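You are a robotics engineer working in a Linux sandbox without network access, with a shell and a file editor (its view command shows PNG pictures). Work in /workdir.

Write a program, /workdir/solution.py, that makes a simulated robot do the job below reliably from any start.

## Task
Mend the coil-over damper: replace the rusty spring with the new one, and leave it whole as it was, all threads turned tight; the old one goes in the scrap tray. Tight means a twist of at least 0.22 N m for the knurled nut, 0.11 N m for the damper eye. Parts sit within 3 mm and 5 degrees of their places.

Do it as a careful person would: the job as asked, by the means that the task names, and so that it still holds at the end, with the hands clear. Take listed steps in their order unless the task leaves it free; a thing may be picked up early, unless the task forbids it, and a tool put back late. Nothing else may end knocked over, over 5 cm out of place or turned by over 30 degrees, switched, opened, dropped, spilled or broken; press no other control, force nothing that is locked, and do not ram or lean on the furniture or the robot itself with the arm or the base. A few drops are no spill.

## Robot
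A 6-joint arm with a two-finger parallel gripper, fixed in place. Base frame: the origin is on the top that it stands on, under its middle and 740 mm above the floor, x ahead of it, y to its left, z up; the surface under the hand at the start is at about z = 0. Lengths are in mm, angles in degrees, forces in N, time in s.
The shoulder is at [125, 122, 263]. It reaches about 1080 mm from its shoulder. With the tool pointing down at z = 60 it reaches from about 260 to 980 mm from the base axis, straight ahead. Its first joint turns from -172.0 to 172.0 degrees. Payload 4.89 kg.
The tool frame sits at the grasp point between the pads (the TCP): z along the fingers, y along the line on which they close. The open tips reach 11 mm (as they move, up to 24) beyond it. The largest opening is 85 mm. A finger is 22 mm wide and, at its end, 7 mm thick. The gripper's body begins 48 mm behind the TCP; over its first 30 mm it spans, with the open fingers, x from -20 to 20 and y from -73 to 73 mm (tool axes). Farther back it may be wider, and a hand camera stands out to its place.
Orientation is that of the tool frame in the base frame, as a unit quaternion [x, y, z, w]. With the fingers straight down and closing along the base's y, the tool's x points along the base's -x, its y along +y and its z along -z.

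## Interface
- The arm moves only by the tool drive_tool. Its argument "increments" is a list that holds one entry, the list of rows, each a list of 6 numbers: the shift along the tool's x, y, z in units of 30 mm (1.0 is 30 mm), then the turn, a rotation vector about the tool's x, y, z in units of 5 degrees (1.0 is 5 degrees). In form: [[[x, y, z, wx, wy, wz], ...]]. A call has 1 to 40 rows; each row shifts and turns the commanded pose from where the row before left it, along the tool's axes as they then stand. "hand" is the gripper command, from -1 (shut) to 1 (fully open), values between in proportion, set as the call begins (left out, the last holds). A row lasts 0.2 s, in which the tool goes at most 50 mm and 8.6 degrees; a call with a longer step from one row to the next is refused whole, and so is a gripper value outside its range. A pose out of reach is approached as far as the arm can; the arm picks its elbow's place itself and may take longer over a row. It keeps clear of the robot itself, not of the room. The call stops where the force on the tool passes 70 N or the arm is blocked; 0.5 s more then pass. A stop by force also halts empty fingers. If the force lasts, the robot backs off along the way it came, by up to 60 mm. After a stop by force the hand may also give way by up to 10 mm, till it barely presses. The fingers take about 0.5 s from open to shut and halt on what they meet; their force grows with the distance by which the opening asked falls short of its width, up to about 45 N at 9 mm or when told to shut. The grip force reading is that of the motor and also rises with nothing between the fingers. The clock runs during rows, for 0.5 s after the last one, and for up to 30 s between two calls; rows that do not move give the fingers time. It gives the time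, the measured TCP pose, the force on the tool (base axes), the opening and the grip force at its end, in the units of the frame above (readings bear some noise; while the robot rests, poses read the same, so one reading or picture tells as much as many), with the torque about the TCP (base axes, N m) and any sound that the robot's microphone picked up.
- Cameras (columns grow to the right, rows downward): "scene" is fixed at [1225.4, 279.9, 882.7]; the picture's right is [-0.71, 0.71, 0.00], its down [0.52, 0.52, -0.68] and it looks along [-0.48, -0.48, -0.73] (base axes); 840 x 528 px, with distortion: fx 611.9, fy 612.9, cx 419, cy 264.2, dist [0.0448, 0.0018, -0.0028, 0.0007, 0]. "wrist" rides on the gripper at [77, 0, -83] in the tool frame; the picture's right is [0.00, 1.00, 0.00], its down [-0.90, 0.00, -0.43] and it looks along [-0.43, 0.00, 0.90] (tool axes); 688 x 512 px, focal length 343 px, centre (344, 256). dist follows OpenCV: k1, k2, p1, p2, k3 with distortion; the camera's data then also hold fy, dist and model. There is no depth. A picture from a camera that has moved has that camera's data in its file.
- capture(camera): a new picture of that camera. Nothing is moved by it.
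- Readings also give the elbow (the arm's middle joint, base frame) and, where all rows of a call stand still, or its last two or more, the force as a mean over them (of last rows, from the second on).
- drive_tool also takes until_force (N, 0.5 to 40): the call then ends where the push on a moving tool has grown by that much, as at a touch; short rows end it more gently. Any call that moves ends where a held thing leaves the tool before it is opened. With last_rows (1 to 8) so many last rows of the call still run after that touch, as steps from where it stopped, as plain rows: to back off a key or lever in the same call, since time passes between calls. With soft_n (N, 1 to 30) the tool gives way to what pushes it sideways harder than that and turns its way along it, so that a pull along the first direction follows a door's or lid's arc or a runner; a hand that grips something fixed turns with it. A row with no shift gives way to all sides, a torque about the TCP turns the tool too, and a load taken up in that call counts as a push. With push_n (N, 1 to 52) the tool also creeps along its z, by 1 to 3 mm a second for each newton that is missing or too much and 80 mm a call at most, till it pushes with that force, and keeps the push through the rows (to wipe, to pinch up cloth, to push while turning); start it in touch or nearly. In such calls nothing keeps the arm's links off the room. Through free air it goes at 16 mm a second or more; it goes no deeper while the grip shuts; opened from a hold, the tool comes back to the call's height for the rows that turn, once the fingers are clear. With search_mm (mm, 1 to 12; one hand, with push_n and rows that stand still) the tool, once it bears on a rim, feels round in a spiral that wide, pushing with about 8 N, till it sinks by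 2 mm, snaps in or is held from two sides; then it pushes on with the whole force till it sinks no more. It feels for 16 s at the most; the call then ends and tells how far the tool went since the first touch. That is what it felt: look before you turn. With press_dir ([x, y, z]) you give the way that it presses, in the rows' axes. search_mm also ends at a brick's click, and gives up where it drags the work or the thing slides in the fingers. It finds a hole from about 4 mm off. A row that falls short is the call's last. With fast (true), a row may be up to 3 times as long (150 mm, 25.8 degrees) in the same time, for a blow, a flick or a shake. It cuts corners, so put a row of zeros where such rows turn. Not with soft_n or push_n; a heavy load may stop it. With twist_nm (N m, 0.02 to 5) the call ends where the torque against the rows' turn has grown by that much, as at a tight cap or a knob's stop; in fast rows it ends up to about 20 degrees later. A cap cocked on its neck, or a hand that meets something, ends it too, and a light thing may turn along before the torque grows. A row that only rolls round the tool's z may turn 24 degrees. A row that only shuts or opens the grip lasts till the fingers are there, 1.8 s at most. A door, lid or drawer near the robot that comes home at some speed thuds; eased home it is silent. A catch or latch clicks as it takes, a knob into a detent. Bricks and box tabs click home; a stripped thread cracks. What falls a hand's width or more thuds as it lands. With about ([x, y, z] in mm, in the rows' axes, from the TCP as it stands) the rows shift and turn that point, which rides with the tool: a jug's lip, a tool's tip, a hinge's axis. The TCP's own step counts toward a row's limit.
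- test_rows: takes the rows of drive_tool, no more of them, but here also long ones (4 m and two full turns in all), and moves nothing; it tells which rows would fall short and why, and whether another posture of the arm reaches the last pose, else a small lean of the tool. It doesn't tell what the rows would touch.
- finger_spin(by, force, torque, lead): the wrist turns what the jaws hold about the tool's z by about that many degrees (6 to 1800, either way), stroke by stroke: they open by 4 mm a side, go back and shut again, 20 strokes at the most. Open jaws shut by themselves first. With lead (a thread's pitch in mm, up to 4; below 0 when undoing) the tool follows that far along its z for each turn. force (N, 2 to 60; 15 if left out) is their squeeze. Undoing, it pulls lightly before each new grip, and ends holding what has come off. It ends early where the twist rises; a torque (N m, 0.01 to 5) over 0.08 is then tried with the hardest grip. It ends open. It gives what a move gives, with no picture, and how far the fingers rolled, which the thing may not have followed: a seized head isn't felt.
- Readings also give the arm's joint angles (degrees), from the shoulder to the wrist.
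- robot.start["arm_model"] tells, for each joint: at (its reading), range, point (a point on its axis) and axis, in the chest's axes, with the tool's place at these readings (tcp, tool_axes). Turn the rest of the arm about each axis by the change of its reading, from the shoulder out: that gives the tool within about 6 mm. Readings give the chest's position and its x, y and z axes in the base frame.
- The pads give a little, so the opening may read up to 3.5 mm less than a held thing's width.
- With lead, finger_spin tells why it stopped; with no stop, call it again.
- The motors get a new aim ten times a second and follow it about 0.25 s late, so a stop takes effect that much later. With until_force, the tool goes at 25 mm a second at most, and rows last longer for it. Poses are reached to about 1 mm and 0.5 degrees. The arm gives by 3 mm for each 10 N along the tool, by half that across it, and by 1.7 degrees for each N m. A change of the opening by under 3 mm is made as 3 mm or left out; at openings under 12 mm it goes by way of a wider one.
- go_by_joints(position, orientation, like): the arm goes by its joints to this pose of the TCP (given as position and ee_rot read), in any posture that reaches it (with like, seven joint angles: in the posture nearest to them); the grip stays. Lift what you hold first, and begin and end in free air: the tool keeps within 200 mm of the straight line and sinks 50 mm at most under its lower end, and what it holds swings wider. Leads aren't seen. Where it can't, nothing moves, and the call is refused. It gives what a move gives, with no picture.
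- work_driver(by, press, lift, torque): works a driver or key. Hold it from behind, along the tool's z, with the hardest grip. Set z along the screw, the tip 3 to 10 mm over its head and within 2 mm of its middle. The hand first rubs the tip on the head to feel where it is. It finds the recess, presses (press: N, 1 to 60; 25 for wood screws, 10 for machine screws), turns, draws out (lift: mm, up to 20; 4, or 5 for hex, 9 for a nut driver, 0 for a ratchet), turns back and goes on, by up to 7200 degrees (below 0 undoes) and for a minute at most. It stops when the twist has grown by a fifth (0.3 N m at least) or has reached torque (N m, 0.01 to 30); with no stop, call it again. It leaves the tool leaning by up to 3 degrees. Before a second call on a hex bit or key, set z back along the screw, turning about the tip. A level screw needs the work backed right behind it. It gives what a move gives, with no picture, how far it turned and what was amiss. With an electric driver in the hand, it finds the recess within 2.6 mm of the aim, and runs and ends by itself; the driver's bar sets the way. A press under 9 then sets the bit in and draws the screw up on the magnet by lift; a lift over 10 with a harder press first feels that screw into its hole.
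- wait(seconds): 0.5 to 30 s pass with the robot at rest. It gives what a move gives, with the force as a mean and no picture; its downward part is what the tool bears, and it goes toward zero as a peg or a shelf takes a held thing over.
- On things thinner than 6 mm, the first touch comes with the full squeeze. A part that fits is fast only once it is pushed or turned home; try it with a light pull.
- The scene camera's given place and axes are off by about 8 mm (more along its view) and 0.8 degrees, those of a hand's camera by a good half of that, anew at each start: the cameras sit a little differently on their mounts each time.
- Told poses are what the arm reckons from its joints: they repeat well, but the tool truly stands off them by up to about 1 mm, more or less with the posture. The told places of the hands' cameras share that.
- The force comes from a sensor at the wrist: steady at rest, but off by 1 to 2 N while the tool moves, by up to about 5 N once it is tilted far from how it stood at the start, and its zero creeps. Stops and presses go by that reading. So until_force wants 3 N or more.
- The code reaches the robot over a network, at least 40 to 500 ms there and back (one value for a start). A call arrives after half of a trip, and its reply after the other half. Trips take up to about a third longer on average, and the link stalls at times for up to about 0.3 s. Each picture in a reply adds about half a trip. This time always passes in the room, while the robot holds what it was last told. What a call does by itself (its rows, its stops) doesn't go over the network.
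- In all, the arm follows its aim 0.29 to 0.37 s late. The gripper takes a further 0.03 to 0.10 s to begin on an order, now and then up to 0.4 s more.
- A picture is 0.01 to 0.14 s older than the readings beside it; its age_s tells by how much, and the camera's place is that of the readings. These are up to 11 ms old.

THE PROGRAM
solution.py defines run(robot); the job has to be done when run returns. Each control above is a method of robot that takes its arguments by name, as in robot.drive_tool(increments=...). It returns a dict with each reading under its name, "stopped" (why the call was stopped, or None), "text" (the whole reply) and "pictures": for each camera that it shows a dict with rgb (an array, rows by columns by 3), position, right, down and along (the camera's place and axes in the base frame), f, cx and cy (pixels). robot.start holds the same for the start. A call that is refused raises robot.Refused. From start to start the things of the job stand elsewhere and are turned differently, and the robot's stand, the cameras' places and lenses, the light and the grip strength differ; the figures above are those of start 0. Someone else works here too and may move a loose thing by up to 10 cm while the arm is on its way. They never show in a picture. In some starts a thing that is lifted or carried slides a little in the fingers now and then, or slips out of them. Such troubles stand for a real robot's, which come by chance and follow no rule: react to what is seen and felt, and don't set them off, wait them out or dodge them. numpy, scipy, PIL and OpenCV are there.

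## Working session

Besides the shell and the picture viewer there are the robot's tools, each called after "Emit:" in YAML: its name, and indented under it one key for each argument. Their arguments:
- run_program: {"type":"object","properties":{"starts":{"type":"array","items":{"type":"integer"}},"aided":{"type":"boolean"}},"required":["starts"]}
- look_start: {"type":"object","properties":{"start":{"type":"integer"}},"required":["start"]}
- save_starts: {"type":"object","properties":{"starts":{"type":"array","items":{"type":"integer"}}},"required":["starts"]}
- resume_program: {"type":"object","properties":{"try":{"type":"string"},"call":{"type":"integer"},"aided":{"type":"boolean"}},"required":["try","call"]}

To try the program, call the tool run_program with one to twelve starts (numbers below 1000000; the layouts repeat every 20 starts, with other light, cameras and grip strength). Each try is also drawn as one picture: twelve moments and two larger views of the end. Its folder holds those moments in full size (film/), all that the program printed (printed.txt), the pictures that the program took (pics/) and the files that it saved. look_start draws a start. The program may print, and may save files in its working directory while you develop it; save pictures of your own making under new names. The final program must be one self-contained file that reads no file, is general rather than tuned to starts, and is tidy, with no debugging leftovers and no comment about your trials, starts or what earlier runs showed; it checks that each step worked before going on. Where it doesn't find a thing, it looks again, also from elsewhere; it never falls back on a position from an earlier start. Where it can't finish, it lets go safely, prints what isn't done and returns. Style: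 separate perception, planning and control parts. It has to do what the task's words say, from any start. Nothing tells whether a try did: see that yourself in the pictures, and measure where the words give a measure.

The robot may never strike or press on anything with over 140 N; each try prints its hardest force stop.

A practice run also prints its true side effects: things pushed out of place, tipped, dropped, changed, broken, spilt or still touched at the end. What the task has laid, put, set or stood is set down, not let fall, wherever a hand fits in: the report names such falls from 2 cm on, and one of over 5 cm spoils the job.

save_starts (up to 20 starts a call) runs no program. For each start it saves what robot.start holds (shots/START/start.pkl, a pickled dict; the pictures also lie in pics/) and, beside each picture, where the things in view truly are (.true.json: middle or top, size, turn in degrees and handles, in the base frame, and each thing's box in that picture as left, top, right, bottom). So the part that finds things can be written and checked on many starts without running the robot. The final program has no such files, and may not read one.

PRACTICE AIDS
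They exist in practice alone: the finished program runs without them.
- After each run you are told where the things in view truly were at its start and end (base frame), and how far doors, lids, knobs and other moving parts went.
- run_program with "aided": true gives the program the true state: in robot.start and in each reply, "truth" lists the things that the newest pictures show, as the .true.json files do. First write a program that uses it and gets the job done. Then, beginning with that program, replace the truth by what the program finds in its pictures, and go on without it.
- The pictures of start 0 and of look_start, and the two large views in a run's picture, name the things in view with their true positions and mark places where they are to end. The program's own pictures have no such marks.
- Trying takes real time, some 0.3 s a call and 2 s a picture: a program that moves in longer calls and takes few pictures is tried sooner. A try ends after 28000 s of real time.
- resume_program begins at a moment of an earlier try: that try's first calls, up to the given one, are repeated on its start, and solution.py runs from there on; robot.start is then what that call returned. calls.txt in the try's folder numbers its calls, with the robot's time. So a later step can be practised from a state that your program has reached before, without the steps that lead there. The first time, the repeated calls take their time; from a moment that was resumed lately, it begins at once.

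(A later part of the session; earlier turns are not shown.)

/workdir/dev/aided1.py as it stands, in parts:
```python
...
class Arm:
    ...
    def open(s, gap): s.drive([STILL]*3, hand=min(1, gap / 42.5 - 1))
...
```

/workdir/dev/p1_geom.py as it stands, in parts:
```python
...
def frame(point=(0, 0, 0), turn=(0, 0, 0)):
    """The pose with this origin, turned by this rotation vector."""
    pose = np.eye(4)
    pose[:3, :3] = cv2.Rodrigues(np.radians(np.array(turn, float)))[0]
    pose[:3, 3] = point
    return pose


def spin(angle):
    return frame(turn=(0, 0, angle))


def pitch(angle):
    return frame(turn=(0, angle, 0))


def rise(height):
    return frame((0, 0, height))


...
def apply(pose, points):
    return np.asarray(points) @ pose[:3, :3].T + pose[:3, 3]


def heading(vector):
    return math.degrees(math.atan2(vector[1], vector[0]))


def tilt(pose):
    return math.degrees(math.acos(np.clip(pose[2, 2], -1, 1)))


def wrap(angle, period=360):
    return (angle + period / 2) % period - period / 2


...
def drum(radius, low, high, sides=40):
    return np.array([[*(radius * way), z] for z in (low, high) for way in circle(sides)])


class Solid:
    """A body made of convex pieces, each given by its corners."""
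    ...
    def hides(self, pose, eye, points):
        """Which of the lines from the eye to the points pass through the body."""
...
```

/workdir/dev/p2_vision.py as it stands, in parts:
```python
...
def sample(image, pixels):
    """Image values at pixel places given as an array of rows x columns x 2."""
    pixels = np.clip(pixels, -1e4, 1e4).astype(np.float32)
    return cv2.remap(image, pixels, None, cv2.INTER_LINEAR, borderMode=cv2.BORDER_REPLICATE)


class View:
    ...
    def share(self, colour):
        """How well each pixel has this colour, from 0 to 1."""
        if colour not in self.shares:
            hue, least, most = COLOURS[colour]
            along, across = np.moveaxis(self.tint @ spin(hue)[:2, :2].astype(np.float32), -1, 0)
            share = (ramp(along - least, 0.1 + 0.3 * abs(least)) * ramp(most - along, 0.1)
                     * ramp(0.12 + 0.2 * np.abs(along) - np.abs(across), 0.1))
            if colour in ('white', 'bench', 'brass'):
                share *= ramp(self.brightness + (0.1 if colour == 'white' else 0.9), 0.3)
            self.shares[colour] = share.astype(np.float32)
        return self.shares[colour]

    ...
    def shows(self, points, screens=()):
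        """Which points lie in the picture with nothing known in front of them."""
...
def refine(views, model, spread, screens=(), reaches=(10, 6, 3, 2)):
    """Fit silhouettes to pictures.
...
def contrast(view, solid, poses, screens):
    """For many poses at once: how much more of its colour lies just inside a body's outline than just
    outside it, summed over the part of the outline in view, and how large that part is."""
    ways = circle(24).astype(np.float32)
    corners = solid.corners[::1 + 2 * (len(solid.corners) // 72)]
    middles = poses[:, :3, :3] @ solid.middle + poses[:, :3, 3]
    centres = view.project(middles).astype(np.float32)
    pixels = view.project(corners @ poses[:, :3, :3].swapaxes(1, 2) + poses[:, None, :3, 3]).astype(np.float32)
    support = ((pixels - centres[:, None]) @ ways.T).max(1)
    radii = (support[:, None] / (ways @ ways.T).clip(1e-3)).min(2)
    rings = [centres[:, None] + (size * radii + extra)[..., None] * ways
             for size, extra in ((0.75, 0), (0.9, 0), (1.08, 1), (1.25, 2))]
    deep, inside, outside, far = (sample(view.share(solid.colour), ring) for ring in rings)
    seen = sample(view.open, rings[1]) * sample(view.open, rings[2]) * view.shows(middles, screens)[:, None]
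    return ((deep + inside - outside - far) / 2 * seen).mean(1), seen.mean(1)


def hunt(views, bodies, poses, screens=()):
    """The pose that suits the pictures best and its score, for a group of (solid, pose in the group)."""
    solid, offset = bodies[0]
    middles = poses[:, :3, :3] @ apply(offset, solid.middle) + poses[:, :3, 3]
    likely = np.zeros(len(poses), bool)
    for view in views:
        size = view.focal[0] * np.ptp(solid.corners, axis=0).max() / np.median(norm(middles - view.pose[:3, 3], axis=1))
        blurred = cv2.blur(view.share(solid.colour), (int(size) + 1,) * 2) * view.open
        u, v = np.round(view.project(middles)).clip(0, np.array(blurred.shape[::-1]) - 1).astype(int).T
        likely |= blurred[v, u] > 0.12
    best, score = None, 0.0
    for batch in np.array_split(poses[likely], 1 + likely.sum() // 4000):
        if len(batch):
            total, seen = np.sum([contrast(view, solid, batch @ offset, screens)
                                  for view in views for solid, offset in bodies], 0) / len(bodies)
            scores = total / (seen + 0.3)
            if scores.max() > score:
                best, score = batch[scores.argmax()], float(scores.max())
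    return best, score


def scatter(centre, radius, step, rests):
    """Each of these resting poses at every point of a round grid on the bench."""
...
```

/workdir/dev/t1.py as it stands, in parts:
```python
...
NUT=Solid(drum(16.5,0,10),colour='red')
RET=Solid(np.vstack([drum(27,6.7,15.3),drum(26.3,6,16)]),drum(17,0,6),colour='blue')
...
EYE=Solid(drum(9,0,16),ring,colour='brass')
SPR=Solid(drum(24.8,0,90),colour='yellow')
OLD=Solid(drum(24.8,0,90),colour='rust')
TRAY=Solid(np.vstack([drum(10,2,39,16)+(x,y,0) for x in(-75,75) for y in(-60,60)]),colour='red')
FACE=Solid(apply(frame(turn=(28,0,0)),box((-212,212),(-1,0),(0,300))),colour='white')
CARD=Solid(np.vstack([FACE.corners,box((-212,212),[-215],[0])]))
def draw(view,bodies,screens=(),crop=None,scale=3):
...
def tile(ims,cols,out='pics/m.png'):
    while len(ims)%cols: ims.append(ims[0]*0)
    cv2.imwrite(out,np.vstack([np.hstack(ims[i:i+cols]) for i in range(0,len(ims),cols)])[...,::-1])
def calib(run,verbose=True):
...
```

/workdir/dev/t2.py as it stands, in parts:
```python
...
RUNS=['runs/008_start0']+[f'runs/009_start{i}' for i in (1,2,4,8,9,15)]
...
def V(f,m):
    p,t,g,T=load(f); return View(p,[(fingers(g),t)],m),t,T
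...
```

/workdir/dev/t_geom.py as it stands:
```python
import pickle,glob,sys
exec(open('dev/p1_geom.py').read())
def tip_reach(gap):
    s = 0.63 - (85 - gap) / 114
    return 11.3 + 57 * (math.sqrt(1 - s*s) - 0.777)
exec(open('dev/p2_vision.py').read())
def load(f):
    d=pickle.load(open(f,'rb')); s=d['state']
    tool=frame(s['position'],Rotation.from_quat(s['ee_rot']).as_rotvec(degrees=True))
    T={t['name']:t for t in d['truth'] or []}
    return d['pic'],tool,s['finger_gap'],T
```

View /workdir/pics/m.png

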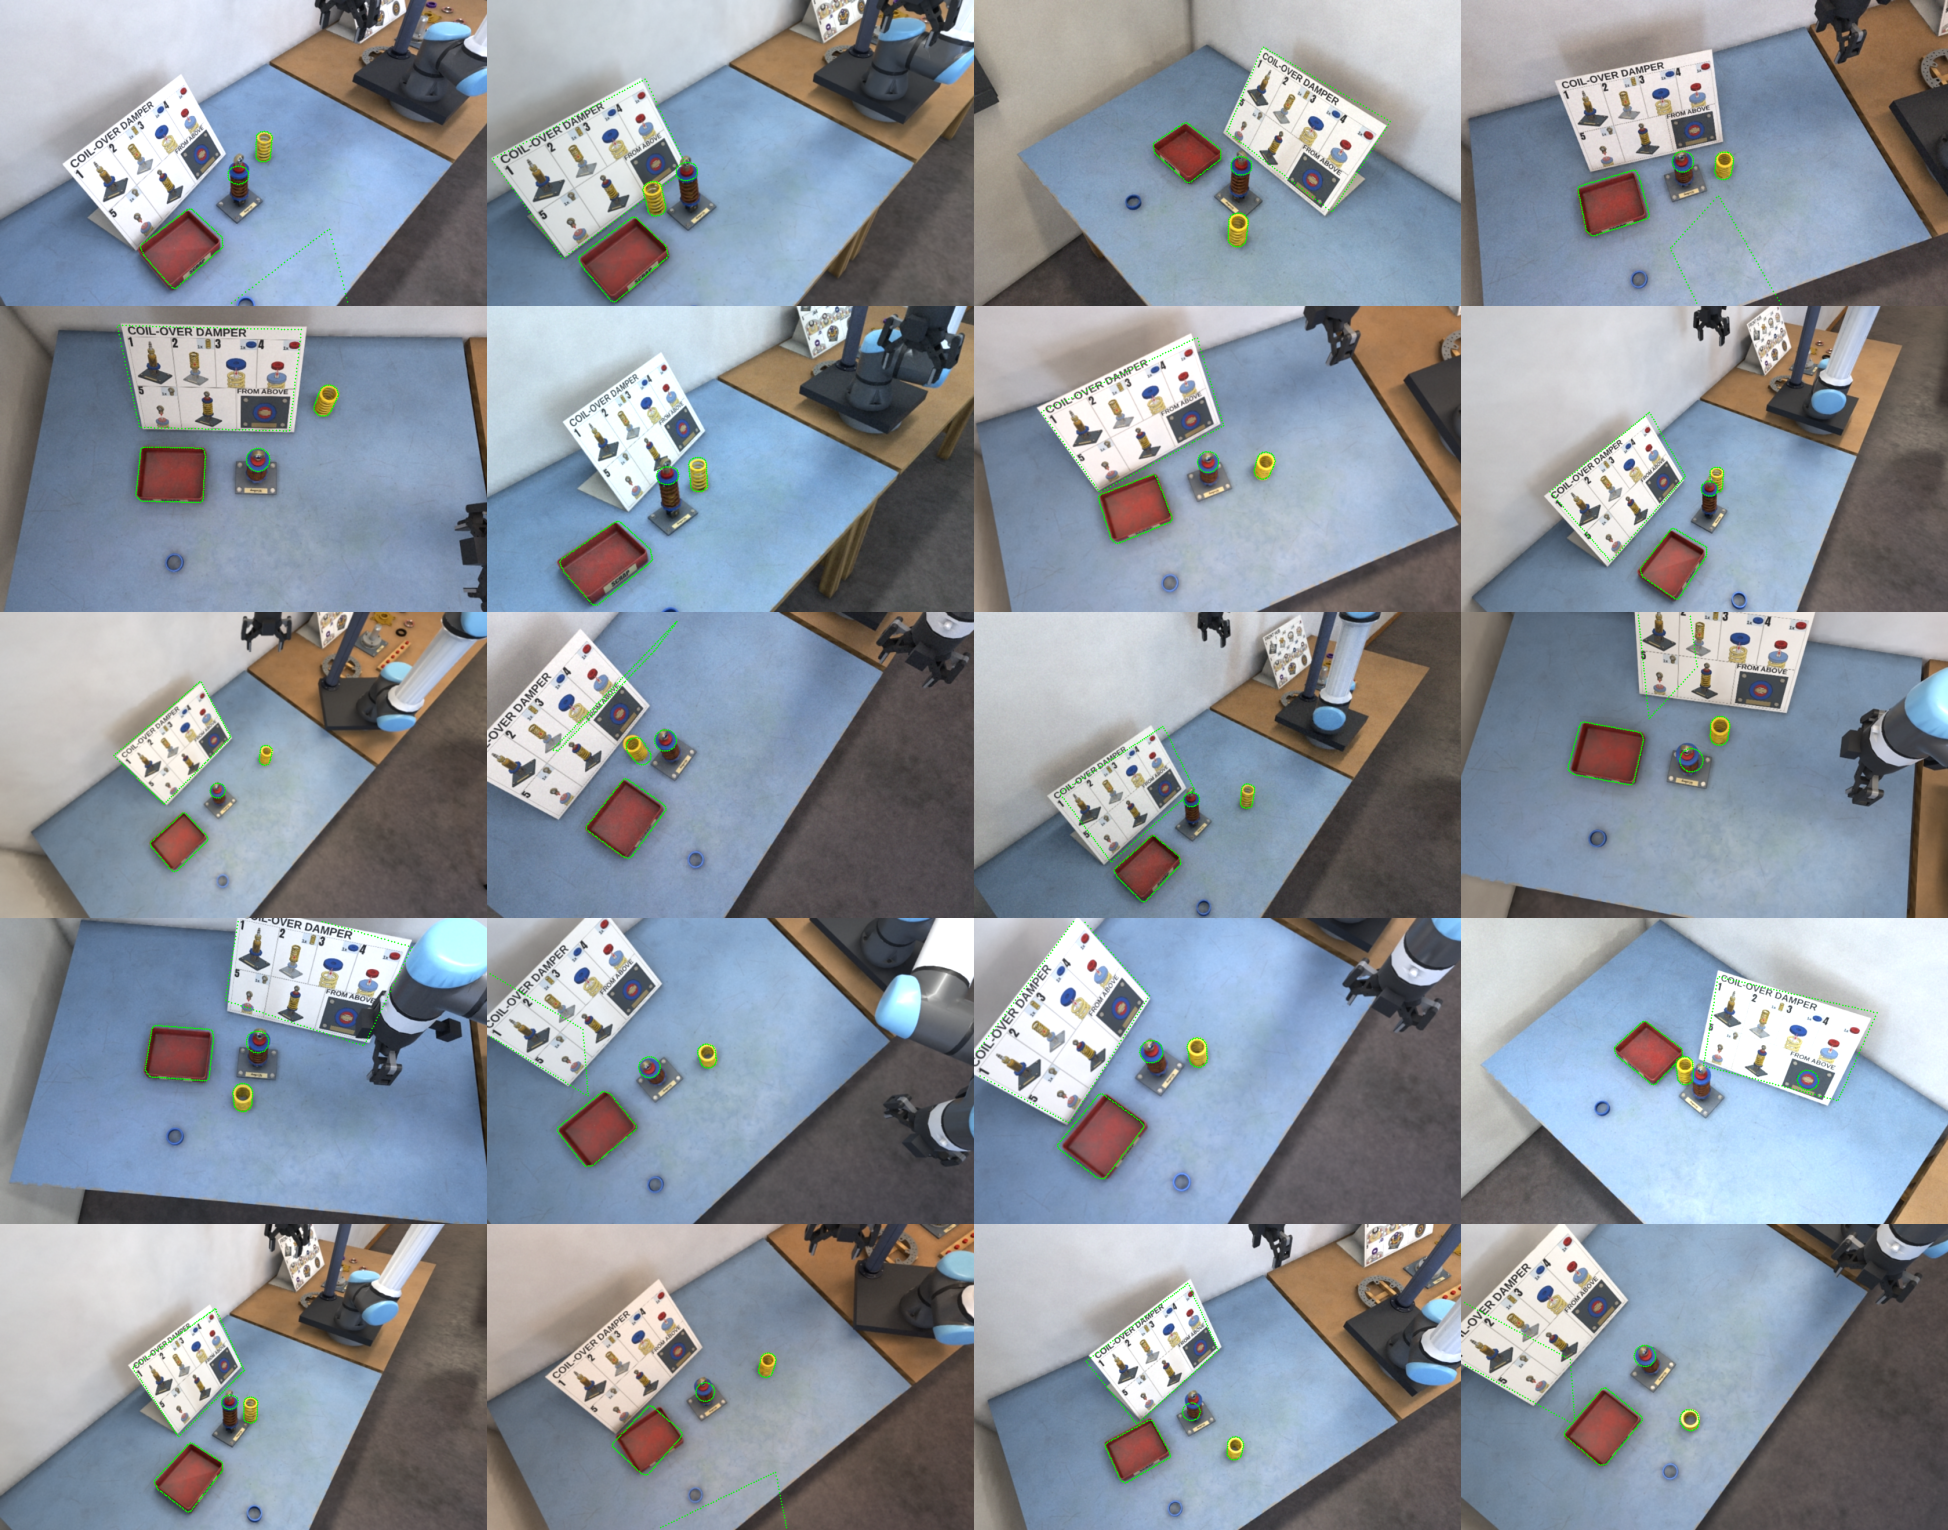

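```bash
cd /workdir; python - <<'E'
s=open('/workdir/dev/p2_vision.py').read()
s=s.replace("""    seen = sample(view.open, rings[1]) * sample(view.open, rings[2]) * view.shows(middles, screens)[:, None]
""","""    seen = sample(view.open, rings[1]) * sample(view.open, rings[2])
    for screen, pose in screens:
        seen[screen.hides(pose, view.pose[:3, 3], middles)] = 0
""").replace("scores = total / (seen + 0.3)","scores = total / (seen + 0.25 * len(views))")
open('/workdir/dev/p2_vision.py','w').write(s)
E
cat > dev/t5.py <<'E'
exec(open('dev/t2.py').read().split("if __name__=='__main__':\n  ims")[0])
ims=[]
for run in RUNS:
    L=[V(f,np.eye(4)) for f in sorted(glob.glob(run+'/*_survey.pkl'))]; T={}
    for l in L: T.update({k:v for k,v in l[2].items() if k not in T and ('top' in v or 'centre' in v)})
    vs=[l[0] for l in L]; out=[run[-7:]]; t0=time.time()
    d,sc=hunt(vs,[(RET,rise(146)),(NUT,rise(162)),(OLD,rise(61))],scatter((500,0),900,5,[np.eye(4)]))
    out+=['D',np.round(d[:2,3]-T['spring retainer']['centre'][:2]),round(sc,2)]
    dam=[(Solid(drum(27,0,162),drum(15,162,216)),d)]
    tr,sc=hunt(vs,[(TRAY,np.eye(4))],scatter(d[:3,3],600,14,[spin(a) for a in range(0,180,15)])); out+=['T',np.round(tr[:2,3]-T['scrap tray'].get('top',T['scrap tray'].get('centre'))[:2]),round(wrap(heading(tr[:,0])-T['scrap tray']['yaw'],180)),round(sc,2)]
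    cd,sc=hunt(vs,[(FACE,np.eye(4))],scatter(d[:3,3],500,20,[spin(a) for a in range(0,360,8)])); out+=['C',round(sc,2)]
    x,q=refine(vs,lambda x:([(FACE,cd@frame((x[0],x[1],0),(0,0,x[2])))],None),np.array([20,20,5]),dam,reaches=(25,16,10,6,3)); cd=cd@frame((x[0],x[1],0),(0,0,x[2])); out+=[np.round(x),round(q,2)]
    sp,sc=hunt(vs,[(SPR,np.eye(4))],scatter(d[:3,3],500,5,[np.eye(4)]),[(CARD,cd)]+dam); out+=['S',np.round(sp[:2,3]-T['new spring']['centre'][:2]),round(sc,2)]
    print(*out,round(time.time()-t0,1))
    for v in vs: ims.append(cv2.resize(draw(v,[(FACE,cd),(TRAY,tr),(SPR,sp),(RET,d@rise(146))],scale=1),None,fx=.7,fy=.7,interpolation=cv2.INTER_AREA))
tile(ims,4)
E
python dev/t5.py
```

```text
_start0 D [0. 5.] 0.41 T [6. 7.] 0 0.67 C 0.39 [30. 21. -5.] 0.68 S [0. 4.] 0.77 0.9
_start1 D [-5. -5.] 0.45 T [-13.  -3.] 0 0.66 C 0.43 [14.  8. -7.] 0.81 S [-8. -3.] 0.6 0.9
_start2 D [ 5. -5.] 0.39 T [11. -3.] 0 0.73 C 0.39 [15. -2. -2.] 0.11 S [-1. -3.] 0.74 0.9
_start4 D [5. 0.] 0.43 T [-3.  2.] 0 0.69 C 0.35 [8. 8. 0.] 0.7 S [ 6. -1.] 0.73 0.9
_start8 D [-3. -3.] 0.39 T [ -3. -13.] 0 0.67 C 0.4 [-16.  -6.   8.] 0.77 S [-5.  0.] 0.67 0.9
_start9 D [0. 0.] 0.34 T [ -8. -12.] 0 0.62 C 0.37 [17. -2. -1.] 0.61 S [-1. -1.] 0.62 0.9
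start15 D [ 0. -5.] 0.38 T [ 6. -3.] 0 0.71 C 0.39 [-45.   7.  11.] 0.76 S [ 5. -6.] 0.53 0.9
```

View /workdir/pics/m.png

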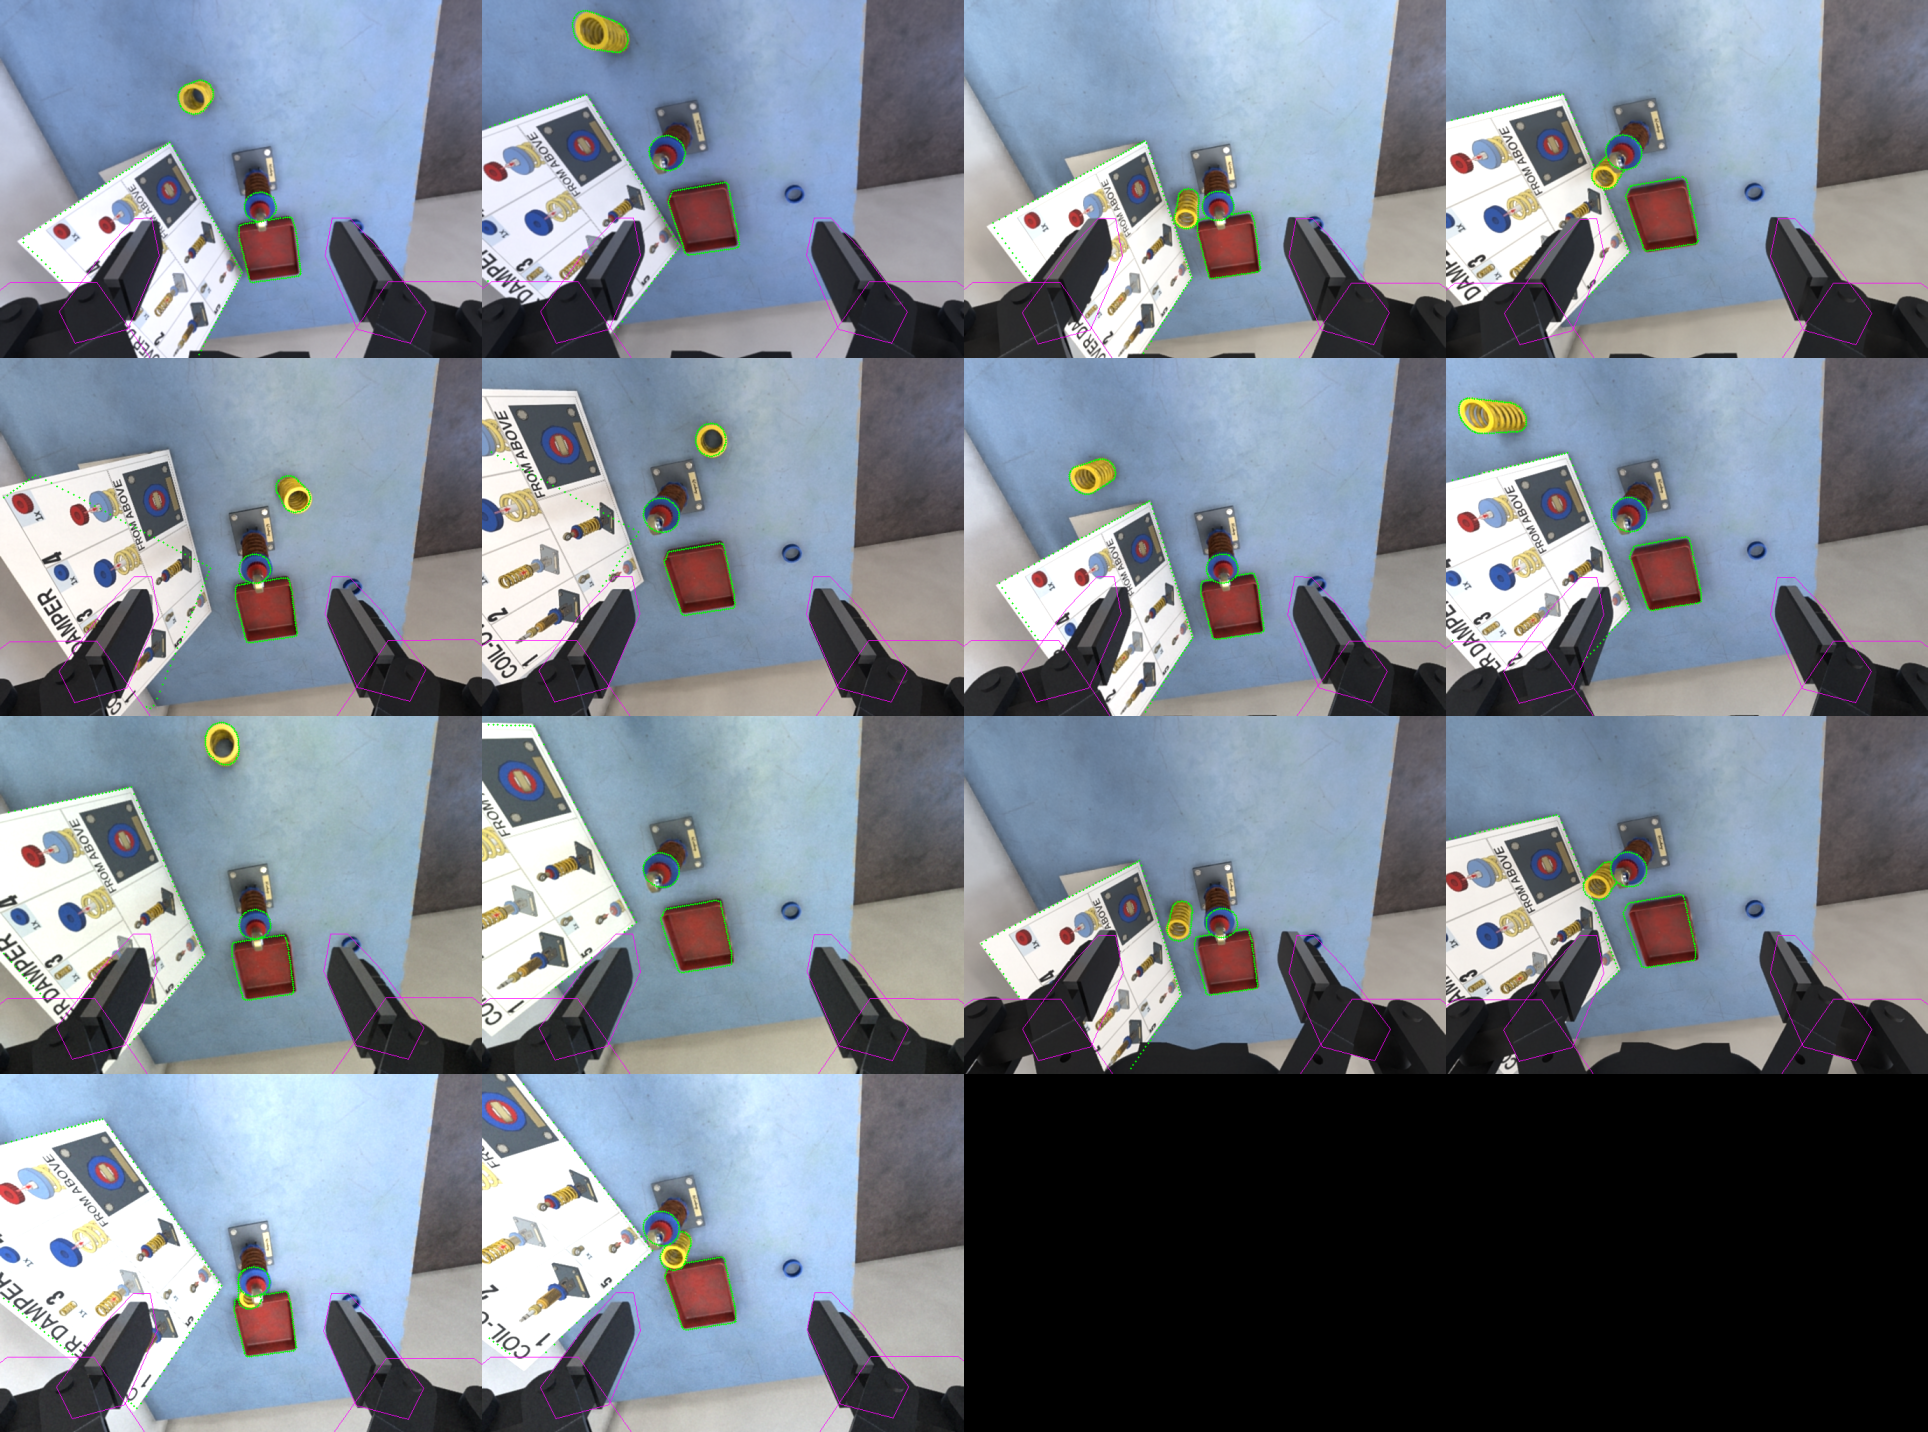

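```bash
cd /workdir; python - <<'E'
s=open('/workdir/dev/p2_vision.py').read()
s=s.replace("""        if colour not in self.shares:
""","""        if colour == 'not bench':
            return 1 - self.share('bench')
        if colour not in self.shares:
""")
open('/workdir/dev/p2_vision.py','w').write(s)
s=open('/workdir/dev/t1.py').read()
s=s.replace("CARD=","FACE2=Solid(FACE.corners,colour='not bench')\nCARD=").replace("(-212,212),(-1,0),(0,300)","(-212,212),(-1,0),(0,305)")
open('/workdir/dev/t1.py','w').write(s)
s=open('/workdir/dev/t5.py').read()
s=s.replace("hunt(vs,[(FACE,np.eye(4))]","hunt(vs,[(FACE,np.eye(4)),(FACE2,np.eye(4))]").replace("([(FACE,cd@","([(FACE2,cd@")
open('/workdir/dev/t5.py','w').write(s)
E
python dev/t5.py
cat > dev/t6.py <<'E'
exec(open('dev/t2.py').read().split("if __name__=='__main__':\n  ims")[0])
P=dict(eye=(EYE,'damper eye',41.7,21.3),nut=(NUT,'knurled nut',25,5),ret=(RET,'spring retainer',26.5,8),new=(SPR,'new spring',86,45.5))
def lay(solid,turn):
    p=turn@frame(-solid.middle); return rise(-apply(p,solid.corners)[:,2].min())@p
ims=[]
for run in RUNS:
    views,(b,m)=calib(run,False); base=b[0][1]@rise(-146); print(run)
    T0=load(sorted(glob.glob(run+'/*_cal.pkl'))[0])[3]; off=base[:2,3]-T0['damper eye']['centre'][:2]
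    dam=[(Solid(drum(27,0,146)),base)]
    for f in sorted(glob.glob(run+'/*_over_*.pkl')+glob.glob(run+'/*_grip_*.pkl')+glob.glob(run+'/*_onrod_*.pkl')+glob.glob(run+'/*_held_*.pkl')):
        name=f[-7:-4]
        if name not in P: continue
        solid,tn,h,cz=P[name]; v,tool,T=V(f,m)
        if tn not in T or 'centre' not in T[tn]: continue
        c=np.array(T[tn]['centre']); t0=time.time()
        if '_over_' in f:
            rests=[lay(solid,spin(a)) for a in (range(0,180,15) if name=='eye' else [0])]+[lay(solid,spin(a)@pitch(90)@spin(90)) for a in range(0,360,15)]+[lay(solid,pitch(180))]*(name=='ret')
            p,sc=hunt([v],[(solid,np.eye(4))],scatter(tool[:3,3],150,3,rests),dam)
            if p is None: print('   ',f[-16:],'NONE',c); continue
            mod=lambda x:([(solid,frame(p[:3,3]+(x[0],x[1],0),(0,0,x[2]))@frame(-p[:3,3])@p)],None)
            x,q=refine([v],mod,np.array([4,4,10]),dam); r=mod(x)[0][0][1]
            print('   ',f[-16:],'score',round(sc,2),'q',round(q,2),'err',np.round(apply(r,(0,0,cz))-c-(*off,0),1),'tilt',round(tilt(r)),'yaw',round(wrap(heading(r[:,0])-T[tn]['yaw'],180),1) if name=='eye' else '',round(time.time()-t0,1))
        else:
            if load(f)[2]<5: continue
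            hold=inv(rise(h)@pitch(180)); 
            mod=lambda x:([(solid,tool@frame(x[:3]+(0,0,12),(0,x[3],0))@rise(-12)@hold)],None)
            x,q=refine([v],mod,np.array([4,.5,4,3]),reaches=(20,12,8,5,3,2)); r=mod(x)[0][0][1]
            print('   ',f[-16:],'q',round(q,2),'x',np.round(x,1),'err(tool)',np.round(tool[:3,:3].T@(apply(r,(0,0,cz))-c-(*off,0)),1),'true tilt',T[tn]['tilt'])
            if 'onrod' in f and run[-1] in '1845': ims.append(draw(v,mod(x)[0],crop=480,scale=2))
tile(ims,4)
E
python dev/t6.py > /tmp/o.txt; grep -E "runs|over" /tmp/o.txt | head -70
```

```text
_start0 D [0. 5.] 0.41 T [6. 7.] 0 0.67 C 0.43 [4. 8. 3.] 0.65 S [0. 4.] 0.77 1.5
_start1 D [-5. -5.] 0.45 T [-13.  -3.] 0 0.66 C 0.43 [-7.  9.  1.] 0.7 S [-8. -3.] 0.6 1.5
_start2 D [ 5. -5.] 0.39 T [11. -3.] 0 0.73 C 0.43 [-1. 19. -2.] 0.73 S [-1. -3.] 0.74 1.6
_start4 D [5. 0.] 0.43 T [-3.  2.] 0 0.69 C 0.4 [8. 8. 0.] 0.62 S [ 6. -1.] 0.73 1.4
_start8 D [-3. -3.] 0.39 T [ -3. -13.] 0 0.67 C 0.48 [-1.  9.  0.] 0.78 S [-5.  0.] 0.67 1.5
_start9 D [0. 0.] 0.34 T [ -8. -12.] 0 0.62 C 0.41 [-4. -2. -1.] 0.52 S [-1. -1.] 0.62 1.3
start15 D [ 0. -5.] 0.38 T [ 6. -3.] 0 0.71 C 0.48 [-45.   7.  11.] 0.79 S [ 5. -6.] 0.53 1.4
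runs/008_start0
    013_over_eye.pkl score 0.58 q 0.92 err [-0.3  0.   0.3] tilt 0 yaw -2.8 0.2
    016_over_nut.pkl score 0.8 q 1.0 err [ 0.1 -0.3  0. ] tilt 0 yaw  0.1
    019_over_ret.pkl score 0.8 q 1.0 err [-0.2  0.2  0. ] tilt 0 yaw  0.2
    027_over_new.pkl score 0.8 q 1.0 err [-0.3  0.4  0.5] tilt 0 yaw  0.4
    033_over_ret.pkl score 0.8 q 1.0 err [-0.1  0.4  0. ] tilt 0 yaw  0.2
    039_over_nut.pkl score 0.79 q 1.0 err [ 0.3 -0.3  0. ] tilt 0 yaw  0.1
    045_over_eye.pkl score 0.61 q 0.67 err [-0.1 -0.3  0.3] tilt 0 yaw 5.0 0.2
runs/009_start1
    013_over_eye.pkl score 0.57 q 0.76 err [0.4 0.1 0.3] tilt 0 yaw 0.1 0.2
    016_over_nut.pkl score 0.8 q 1.0 err [-0.1  0.7  0. ] tilt 0 yaw  0.1
    019_over_ret.pkl score 0.8 q 1.0 err [0.2 0.5 0. ] tilt 0 yaw  0.2
    027_over_new.pkl score 0.8 q 0.99 err [0.2 0.  0.5] tilt 0 yaw  0.5
    033_over_ret.pkl score 0.8 q 1.0 err [0.2 0.1 0. ] tilt 0 yaw  0.2
    039_over_nut.pkl score 0.8 q 1.0 err [0.  0.6 0. ] tilt 0 yaw  0.1
    045_over_eye.pkl score 0.54 q 0.76 err [0.5 0.  0.3] tilt 0 yaw -0.3 0.2
runs/009_start2
    013_over_eye.pkl score 0.57 q 0.82 err [-0.2 -0.5  0.3] tilt 0 yaw 0.1 0.2
    016_over_nut.pkl score 0.8 q 0.95 err [-0.2  0.2  0. ] tilt 0 yaw  0.1
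    019_over_ret.pkl score 0.8 q 1.0 err [-0.1 -0.4  0. ] tilt 0 yaw  0.2
    027_over_new.pkl score 0.8 q 0.98 err [-0.1  0.5  0.5] tilt 0 yaw  0.4
    033_over_ret.pkl score 0.8 q 1.0 err [ 0.  -0.5  0. ] tilt 0 yaw  0.2
    039_over_nut.pkl score 0.8 q 1.0 err [-0.2  0.3  0. ] tilt 0 yaw  0.1
    045_over_eye.pkl score 0.56 q 0.88 err [-0.2 -0.6  0.3] tilt 0 yaw -0.8 0.1
runs/009_start4
    013_over_eye.pkl score 0.6 q 0.82 err [-0.  -0.9  0.3] tilt 0 yaw 8.2 0.2
    016_over_nut.pkl score 0.8 q 1.0 err [ 0.2 -0.2  0. ] tilt 0 yaw  0.1
    019_over_ret.pkl score 0.8 q 1.0 err [ 0.3 -0.2  0. ] tilt 0 yaw  0.2
    027_over_new.pkl score 0.8 q 1.0 err [ 0.5 -0.3  0.5] tilt 0 yaw  0.4
    033_over_ret.pkl score 0.8 q 0.99 err [0.4 0.  0. ] tilt 0 yaw  0.2
    039_over_nut.pkl score 0.8 q 1.0 err [-0.2 -0.2  0. ] tilt 0 yaw  0.1
    045_over_eye.pkl score 0.55 q 0.73 err [ 0.3 -0.6  0.3] tilt 0 yaw -2.1 0.2
runs/009_start8
    013_over_eye.pkl score 0.5 q 0.77 err [-0.5 -0.4  0.3] tilt 0 yaw 6.9 0.2
    016_over_nut.pkl score 0.79 q 0.98 err [-0.1  0.2  0. ] tilt 0 yaw  0.1
    019_over_ret.pkl score 0.8 q 1.0 err [ 0.1 -0.2  0. ] tilt 0 yaw  0.2
    027_over_new.pkl score 0.8 q 0.99 err [-0.6  0.6  0.5] tilt 0 yaw  0.3
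    033_over_ret.pkl score 0.8 q 0.99 err [0.3 0.1 0. ] tilt 0 yaw  0.2
    039_over_nut.pkl score 0.78 q 1.0 err [-0.3  0.1  0. ] tilt 0 yaw  0.1
    045_over_eye.pkl score 0.48 q 0.67 err [-0.4 -0.2  0.3] tilt 0 yaw 7.1 0.2
runs/009_start9
    013_over_eye.pkl score 0.51 q 0.81 err [-0.  -0.5  0.3] tilt 0 yaw 3.5 0.2
    016_over_nut.pkl score 0.8 q 1.0 err [-0.3 -0.2  0. ] tilt 0 yaw  0.1
    019_over_ret.pkl score 0.8 q 1.0 err [-0.2  0.4  0. ] tilt 0 yaw  0.2
    027_over_new.pkl score 0.8 q 1.0 err [0.5 0.2 0.5] tilt 0 yaw  0.5
    033_over_ret.pkl score 0.8 q 0.99 err [0.1 0.3 0. ] tilt 0 yaw  0.2
    039_over_nut.pkl score 0.8 q 0.98 err [-0.4 -0.1  0. ] tilt 0 yaw  0.1
    045_over_eye.pkl score 0.6 q 0.82 err [ 0.2 -0.2  0.3] tilt 0 yaw -0.4 0.2
runs/009_start15
    013_over_eye.pkl score 0.56 q 0.86 err [0.3 0.5 0.3] tilt 0 yaw -1.0 0.2
    016_over_nut.pkl score 0.8 q 1.0 err [0.2 0.4 0. ] tilt 0 yaw  0.1
    019_over_ret.pkl score 0.8 q 1.0 err [0.4 0.7 0. ] tilt 0 yaw  0.2
    027_over_new.pkl score 0.8 q 1.0 err [0.  0.1 0.5] tilt 0 yaw  0.4
    033_over_ret.pkl score 0.8 q 0.99 err [0.5 0.6 0. ] tilt 0 yaw  0.2
    039_over_nut.pkl score 0.79 q 1.0 err [0.1 0.5 0. ] tilt 0 yaw  0.1
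    045_over_eye.pkl score 0.5 q 0.73 err [0.2 0.4 0.3] tilt 0 yaw -0.3 0.2
```

```bash
cd /workdir; for p in eye nut ret new; do grep -E "(onrod|held)_$p" /tmp/o.txt | cut -c5-; done
```

```text
011_held_eye.pkl q 0.53 x [-1.  -0.1  0.2  0.2] err(tool) [-0.9 -0.   0.1] true tilt 0
012_held_eye.pkl q 0.55 x [-1.2  0.2  0.2 -0.3] err(tool) [-0.3  0.1  0.5] true tilt 0
047_held_eye.pkl q 0.66 x [-0.5 -0.  -0.2 -0.1] err(tool) [-0.6  0.4  0.2] true tilt 0
48_onrod_eye.pkl q 0.55 x [-0.1 -0.1 -0.7  0.5] err(tool) [ 0.1  0.7 -0.6] true tilt 1
011_held_eye.pkl q 0.46 x [-0.8 -0.2 -0.1 -0.1] err(tool) [-0.1  0.4 -0.7] true tilt 0
012_held_eye.pkl q 0.46 x [-1.5 -0.   0.6 -0.3] err(tool) [-1.2  0.1  0. ] true tilt 0
047_held_eye.pkl q 0.5 x [-0.9 -0.   0.6 -0.1] err(tool) [-0.8  0.7 -0. ] true tilt 0
48_onrod_eye.pkl q 0.42 x [-0.7 -0.1 -0.2  0.2] err(tool) [-0.9  0.7 -0.4] true tilt 0
011_held_eye.pkl q 0.57 x [-0.9 -0.1  0.2 -0.2] err(tool) [-1.1  0.3 -0.3] true tilt 0
012_held_eye.pkl q 0.56 x [-1.2  0.1  0.9 -0.5] err(tool) [-0.4  0.4  0.5] true tilt 0
047_held_eye.pkl q 0.54 x [-1.2 -0.   0.6 -0.3] err(tool) [-0.8  0.1  0.4] true tilt 0
48_onrod_eye.pkl q 0.56 x [-0.8 -0.2 -0.2 -0.1] err(tool) [-0.7 -0.5 -0.6] true tilt 0
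011_held_eye.pkl q 0.58 x [-1.  -0.2  0.8 -0.2] err(tool) [-0.6  0.1 -0.3] true tilt 0
012_held_eye.pkl q 0.6 x [-1.2  0.1  0.6 -0.7] err(tool) [-0.8 -0.4 -0.6] true tilt 0
047_held_eye.pkl q 0.62 x [-0.9 -0.   0.8 -0.4] err(tool) [-1.  -0.5 -0.3] true tilt 0
48_onrod_eye.pkl q 0.49 x [-0.8  0.   0.4 -0. ] err(tool) [-0.7 -0.4 -0.7] true tilt 0
011_held_eye.pkl q 0.52 x [-0.5 -0.  -0.2  0.1] err(tool) [-0.7  0.4 -0. ] true tilt 0
012_held_eye.pkl q 0.49 x [-1.3  0.1  0.8 -0.4] err(tool) [-0.7  0.4  0.6] true tilt 0
047_held_eye.pkl q 0.49 x [-1.6 -0.1  0.4 -0.5] err(tool) [-0.3  0.5 -0.3] true tilt 0
48_onrod_eye.pkl q 0.48 x [-1.3 -0.1  2.5 -1.8] err(tool) [-0.8 -0.4 -0.2] true tilt 4
011_held_eye.pkl q 0.54 x [-0.1 -0.1 -0.2  0.1] err(tool) [-0.2  0.3 -0.3] true tilt 0
012_held_eye.pkl q 0.67 x [-0.  -0.   0.4 -0.2] err(tool) [-0.4 -0.1  0.9] true tilt 0
047_held_eye.pkl q 0.6 x [-1.1  0.1  0.4 -0.2] err(tool) [-0.5 -0.2  0.9] true tilt 0
48_onrod_eye.pkl q 0.45 x [-0.6 -0.1 -0.2  0. ] err(tool) [-0.6  0.3 -0.4] true tilt 0
011_held_eye.pkl q 0.55 x [-1.1 -0.4  0.1 -0.2] err(tool) [-0.9 -0.5  0.2] true tilt 1
012_held_eye.pkl q 0.59 x [-1.4 -0.   0.3 -0.4] err(tool) [-1.   0.8  0.3] true tilt 0
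047_held_eye.pkl q 0.53 x [-1.   0.1  0.1  0.1] err(tool) [-1.3  0.3  0.2] true tilt 1
48_onrod_eye.pkl q 0.4 x [-0.4  0.1  0.1  0.4] err(tool) [0.  0.1 0.2] true tilt 1
014_held_nut.pkl q 1.0 x [-0.3  0.1  0.4  0.2] err(tool) [-0.6  0.2  0.4] true tilt 0
015_held_nut.pkl q 1.0 x [-0.  -0.1 -0.4  0.2] err(tool) [ 0.  -0.1 -0.9] true tilt 0
041_held_nut.pkl q 1.0 x [-0.8 -0.1 -0.6  0.1] err(tool) [ 0.2  0.3 -0.6] true tilt 0
42_onrod_nut.pkl q 1.0 x [-0.1  0.1 -0.  -0.2] err(tool) [-0.4  0.  -0.3] true tilt 0
014_held_nut.pkl q 0.97 x [-0.7  0.  -0.   0.3] err(tool) [-0.9 -0.5  0.4] true tilt 0
015_held_nut.pkl q 0.99 x [-0.2 -0.1 -0.4  0.2] err(tool) [-0.3 -0.2 -0.7] true tilt 0
041_held_nut.pkl q 1.0 x [-0.1 -0.2  0.2  0.2] err(tool) [ 0.2  0.6 -0.7] true tilt 0
42_onrod_nut.pkl q 0.97 x [-0.6 -0.  -2.9 -0.4] err(tool) [-1.  -0.2  0.7] true tilt 0
014_held_nut.pkl q 0.99 x [-0.5  0.1  0.1  0.5] err(tool) [-0.7 -0.1  0.3] true tilt 0
015_held_nut.pkl q 0.97 x [-1.  -0.  -0.   0.1] err(tool) [-1.1  0.5  0.2] true tilt 0
041_held_nut.pkl q 1.0 x [-0.2 -0.1  0.6  0.2] err(tool) [-0.3 -0.4 -0.4] true tilt 0
42_onrod_nut.pkl q 0.99 x [-0.5  0.   1.1 -0.1] err(tool) [ 0.2 -0.1  0.2] true tilt 0
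014_held_nut.pkl q 0.99 x [-0.7 -0.  -0.4 -0. ] err(tool) [-0.2  0.3  0.2] true tilt 0
015_held_nut.pkl q 0.99 x [-0.5  0.1 -0.8 -0. ] err(tool) [-0.3 -0.2 -0.6] true tilt 0
041_held_nut.pkl q 1.0 x [-0.1  0.1 -0.5  0.1] err(tool) [-0.1  0.  -0.5] true tilt 0
42_onrod_nut.pkl q 0.97 x [-0.4 -0.  -0.3 -0.3] err(tool) [-0.1  0.  -0. ] true tilt 0
014_held_nut.pkl q 1.0 x [-0.3  0.1 -0.2  0.4] err(tool) [-0.6 -0.  -0.2] true tilt 0
015_held_nut.pkl q 0.97 x [-0.6  0.  -5.8 -0.5] err(tool) [-0.3  0.1 -0.1] true tilt 0
041_held_nut.pkl q 0.97 x [-1.4 -0.2 -1.3 -0.3] err(tool) [ 0.2 -0.   0.2] true tilt 0
42_onrod_nut.pkl q 0.97 x [-2.  -0.  -1.1 -0. ] err(tool) [-1.1  0.6  0.1] true tilt 0
014_held_nut.pkl q 0.97 x [-0.2 -0.  -0.2  0.1] err(tool) [-0.8  0.5  0.4] true tilt 0
015_held_nut.pkl q 0.98 x [ 0.  -0.  -0.5  0.1] err(tool) [ 0.2 -0.   0.4] true tilt 1
041_held_nut.pkl q 1.0 x [ 0.2 -0.2 -0.6  0.3] err(tool) [0.  0.3 0.1] true tilt 0
42_onrod_nut.pkl q 0.99 x [ 0.   0.  -0.6  0.2] err(tool) [-0.4 -0.8 -0. ] true tilt 0
014_held_nut.pkl q 1.0 x [-0.1  0.1  0.8  0.3] err(tool) [-0.3 -0.4  0.2] true tilt 0
015_held_nut.pkl q 0.99 x [ 0.1 -0.1  0.5  0.2] err(tool) [-0.4  0.5  0.2] true tilt 0
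041_held_nut.pkl q 1.0 x [-0.4 -0.1  0.5  0.1] err(tool) [ 0.4  0.2 -0.1] true tilt 0
42_onrod_nut.pkl q 0.59 x [-2.1 -0.1 -0.6  1. ] err(tool) [-0.7 -0.4  1.5] true tilt 6
017_held_ret.pkl q 0.98 x [-0.4 -0.1 -0.1 -0.2] err(tool) [ 0.1 -0.3  0. ] true tilt 0
018_held_ret.pkl q 0.98 x [-0.2 -0.  -0.9 -0. ] err(tool) [ 0.8  0.4 -1. ] true tilt 0
035_held_ret.pkl q 0.98 x [ 1.3  0.1 -0.6 -0.2] err(tool) [ 0.4  0.4 -0.2] true tilt 0
36_onrod_ret.pkl q 0.98 x [ 1.3  0.  -0.3 -0.4] err(tool) [ 0.7  0.4 -0.8] true tilt 0
017_held_ret.pkl q 1.0 x [-0.4  0.   0.4 -0.3] err(tool) [-0.2  0.4  0.4] true tilt 0
018_held_ret.pkl q 0.98 x [-0.2 -0.4 -0.2  0.2] err(tool) [-0.2  0.6 -0.1] true tilt 0
035_held_ret.pkl q 0.97 x [-1.5 -0.3  0.8 -0.2] err(tool) [ 0.1 -0.2  0.3] true tilt 0
36_onrod_ret.pkl q 0.99 x [-1.5 -0.1  0.9 -0.3] err(tool) [-0.3  0.6  0.4] true tilt 0
017_held_ret.pkl q 0.98 x [-0.3  0.  -0.1 -0.1] err(tool) [-0.2 -0.1 -0. ] true tilt 0
018_held_ret.pkl q 0.98 x [-0.  -0.1  0.3 -0.1] err(tool) [-0.2 -0.6 -0.4] true tilt 0
035_held_ret.pkl q 1.0 x [ 0.1 -0.1 -0.  -0.1] err(tool) [-0.6 -0.3  0.1] true tilt 0
36_onrod_ret.pkl q 0.98 x [ 0.1 -0.   0.  -0.2] err(tool) [0.  0.3 0.3] true tilt 0
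017_held_ret.pkl q 0.97 x [-0.1  0.2 -0.2  0.4] err(tool) [-0.1  0.2 -0.4] true tilt 0
018_held_ret.pkl q 0.98 x [ 0.3  0.  -0.8  0.2] err(tool) [ 0.5 -0.3 -0.6] true tilt 0
035_held_ret.pkl q 1.0 x [-1.7  0.  -0.1 -0.2] err(tool) [-0.2 -0.3 -0.2] true tilt 0
36_onrod_ret.pkl q 0.98 x [-2.   0.1  0.6 -0.5] err(tool) [-0.7 -0.3  0.4] true tilt 0
017_held_ret.pkl q 0.98 x [-0.3 -0.3  0.1 -0.1] err(tool) [-0.2 -0.6 -0.4] true tilt 0
018_held_ret.pkl q 0.98 x [-0.1 -0.4 -0.2 -0.1] err(tool) [-0.2 -0.1 -0.4] true tilt 0
035_held_ret.pkl q 0.99 x [-0.2 -0.4 -0.3 -0.1] err(tool) [-0.1 -0.1 -0.1] true tilt 0
36_onrod_ret.pkl q 0.98 x [-0.7  0.2 -0.1  0. ] err(tool) [-0.1 -0.2 -0.5] true tilt 0
017_held_ret.pkl q 0.97 x [-0.6  0.   0.2 -0.1] err(tool) [-0.6  0.2 -0.1] true tilt 0
018_held_ret.pkl q 0.98 x [-0.4  0.1 -0.3 -0.1] err(tool) [0.1 0.4 0.4] true tilt 0
017_held_ret.pkl q 0.94 x [ 0.2 -0.3  0.5  0.3] err(tool) [-0.2  0.1 -0.4] true tilt 0
018_held_ret.pkl q 0.98 x [ 0.1 -0.3  0.   0.2] err(tool) [-0.2  0.7 -0.8] true tilt 0
029_held_new.pkl q 0.9 x [-1.7 -0.1  1.2  1.1] err(tool) [-0.9 -0.1  0.6] true tilt 0
30_onrod_new.pkl q 0.83 x [-1.   0.1  0.8  0.4] err(tool) [-1.   0.2 -0.1] true tilt 0
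029_held_new.pkl q 0.85 x [-1.  -0.5  1.4  1.1] err(tool) [-1.2 -0.3  0.4] true tilt 0
30_onrod_new.pkl q 0.87 x [-0.4 -0.2  1.3  1. ] err(tool) [-0.7 -0.3  0.6] true tilt 0
029_held_new.pkl q 0.9 x [-1.4 -0.3  2.1  1.1] err(tool) [-0.8  0.  -0. ] true tilt 0
30_onrod_new.pkl q 0.88 x [-1.  -0.3  1.8  0.7] err(tool) [-0.3 -0.2 -0.2] true tilt 0
029_held_new.pkl q 0.92 x [-2.3  0.1  1.3  1.3] err(tool) [-1.2  0.4 -0.3] true tilt 0
30_onrod_new.pkl q 0.88 x [-2.   0.3  1.5  0.8] err(tool) [-0.7 -0.5  0.2] true tilt 0
029_held_new.pkl q 0.9 x [-0.7 -0.3  0.5  1.2] err(tool) [-0.5 -0.3  0.2] true tilt 0
029_held_new.pkl q 0.83 x [-1.3  0.3  1.5  0.4] err(tool) [-1.4 -0.4  0.3] true tilt 0
30_onrod_new.pkl q 0.86 x [-1.4  0.3  1.6  0.5] err(tool) [-1.  -0.2  0.6] true tilt 0
029_held_new.pkl q 0.82 x [-2.6 -0.2  1.3  1.3] err(tool) [-1.1 -0.2  0.8] true tilt 0
30_onrod_new.pkl q 0.85 x [-2.1 -0.2  0.8  1.4] err(tool) [-0.1 -0.5  0.6] true tilt 0
```

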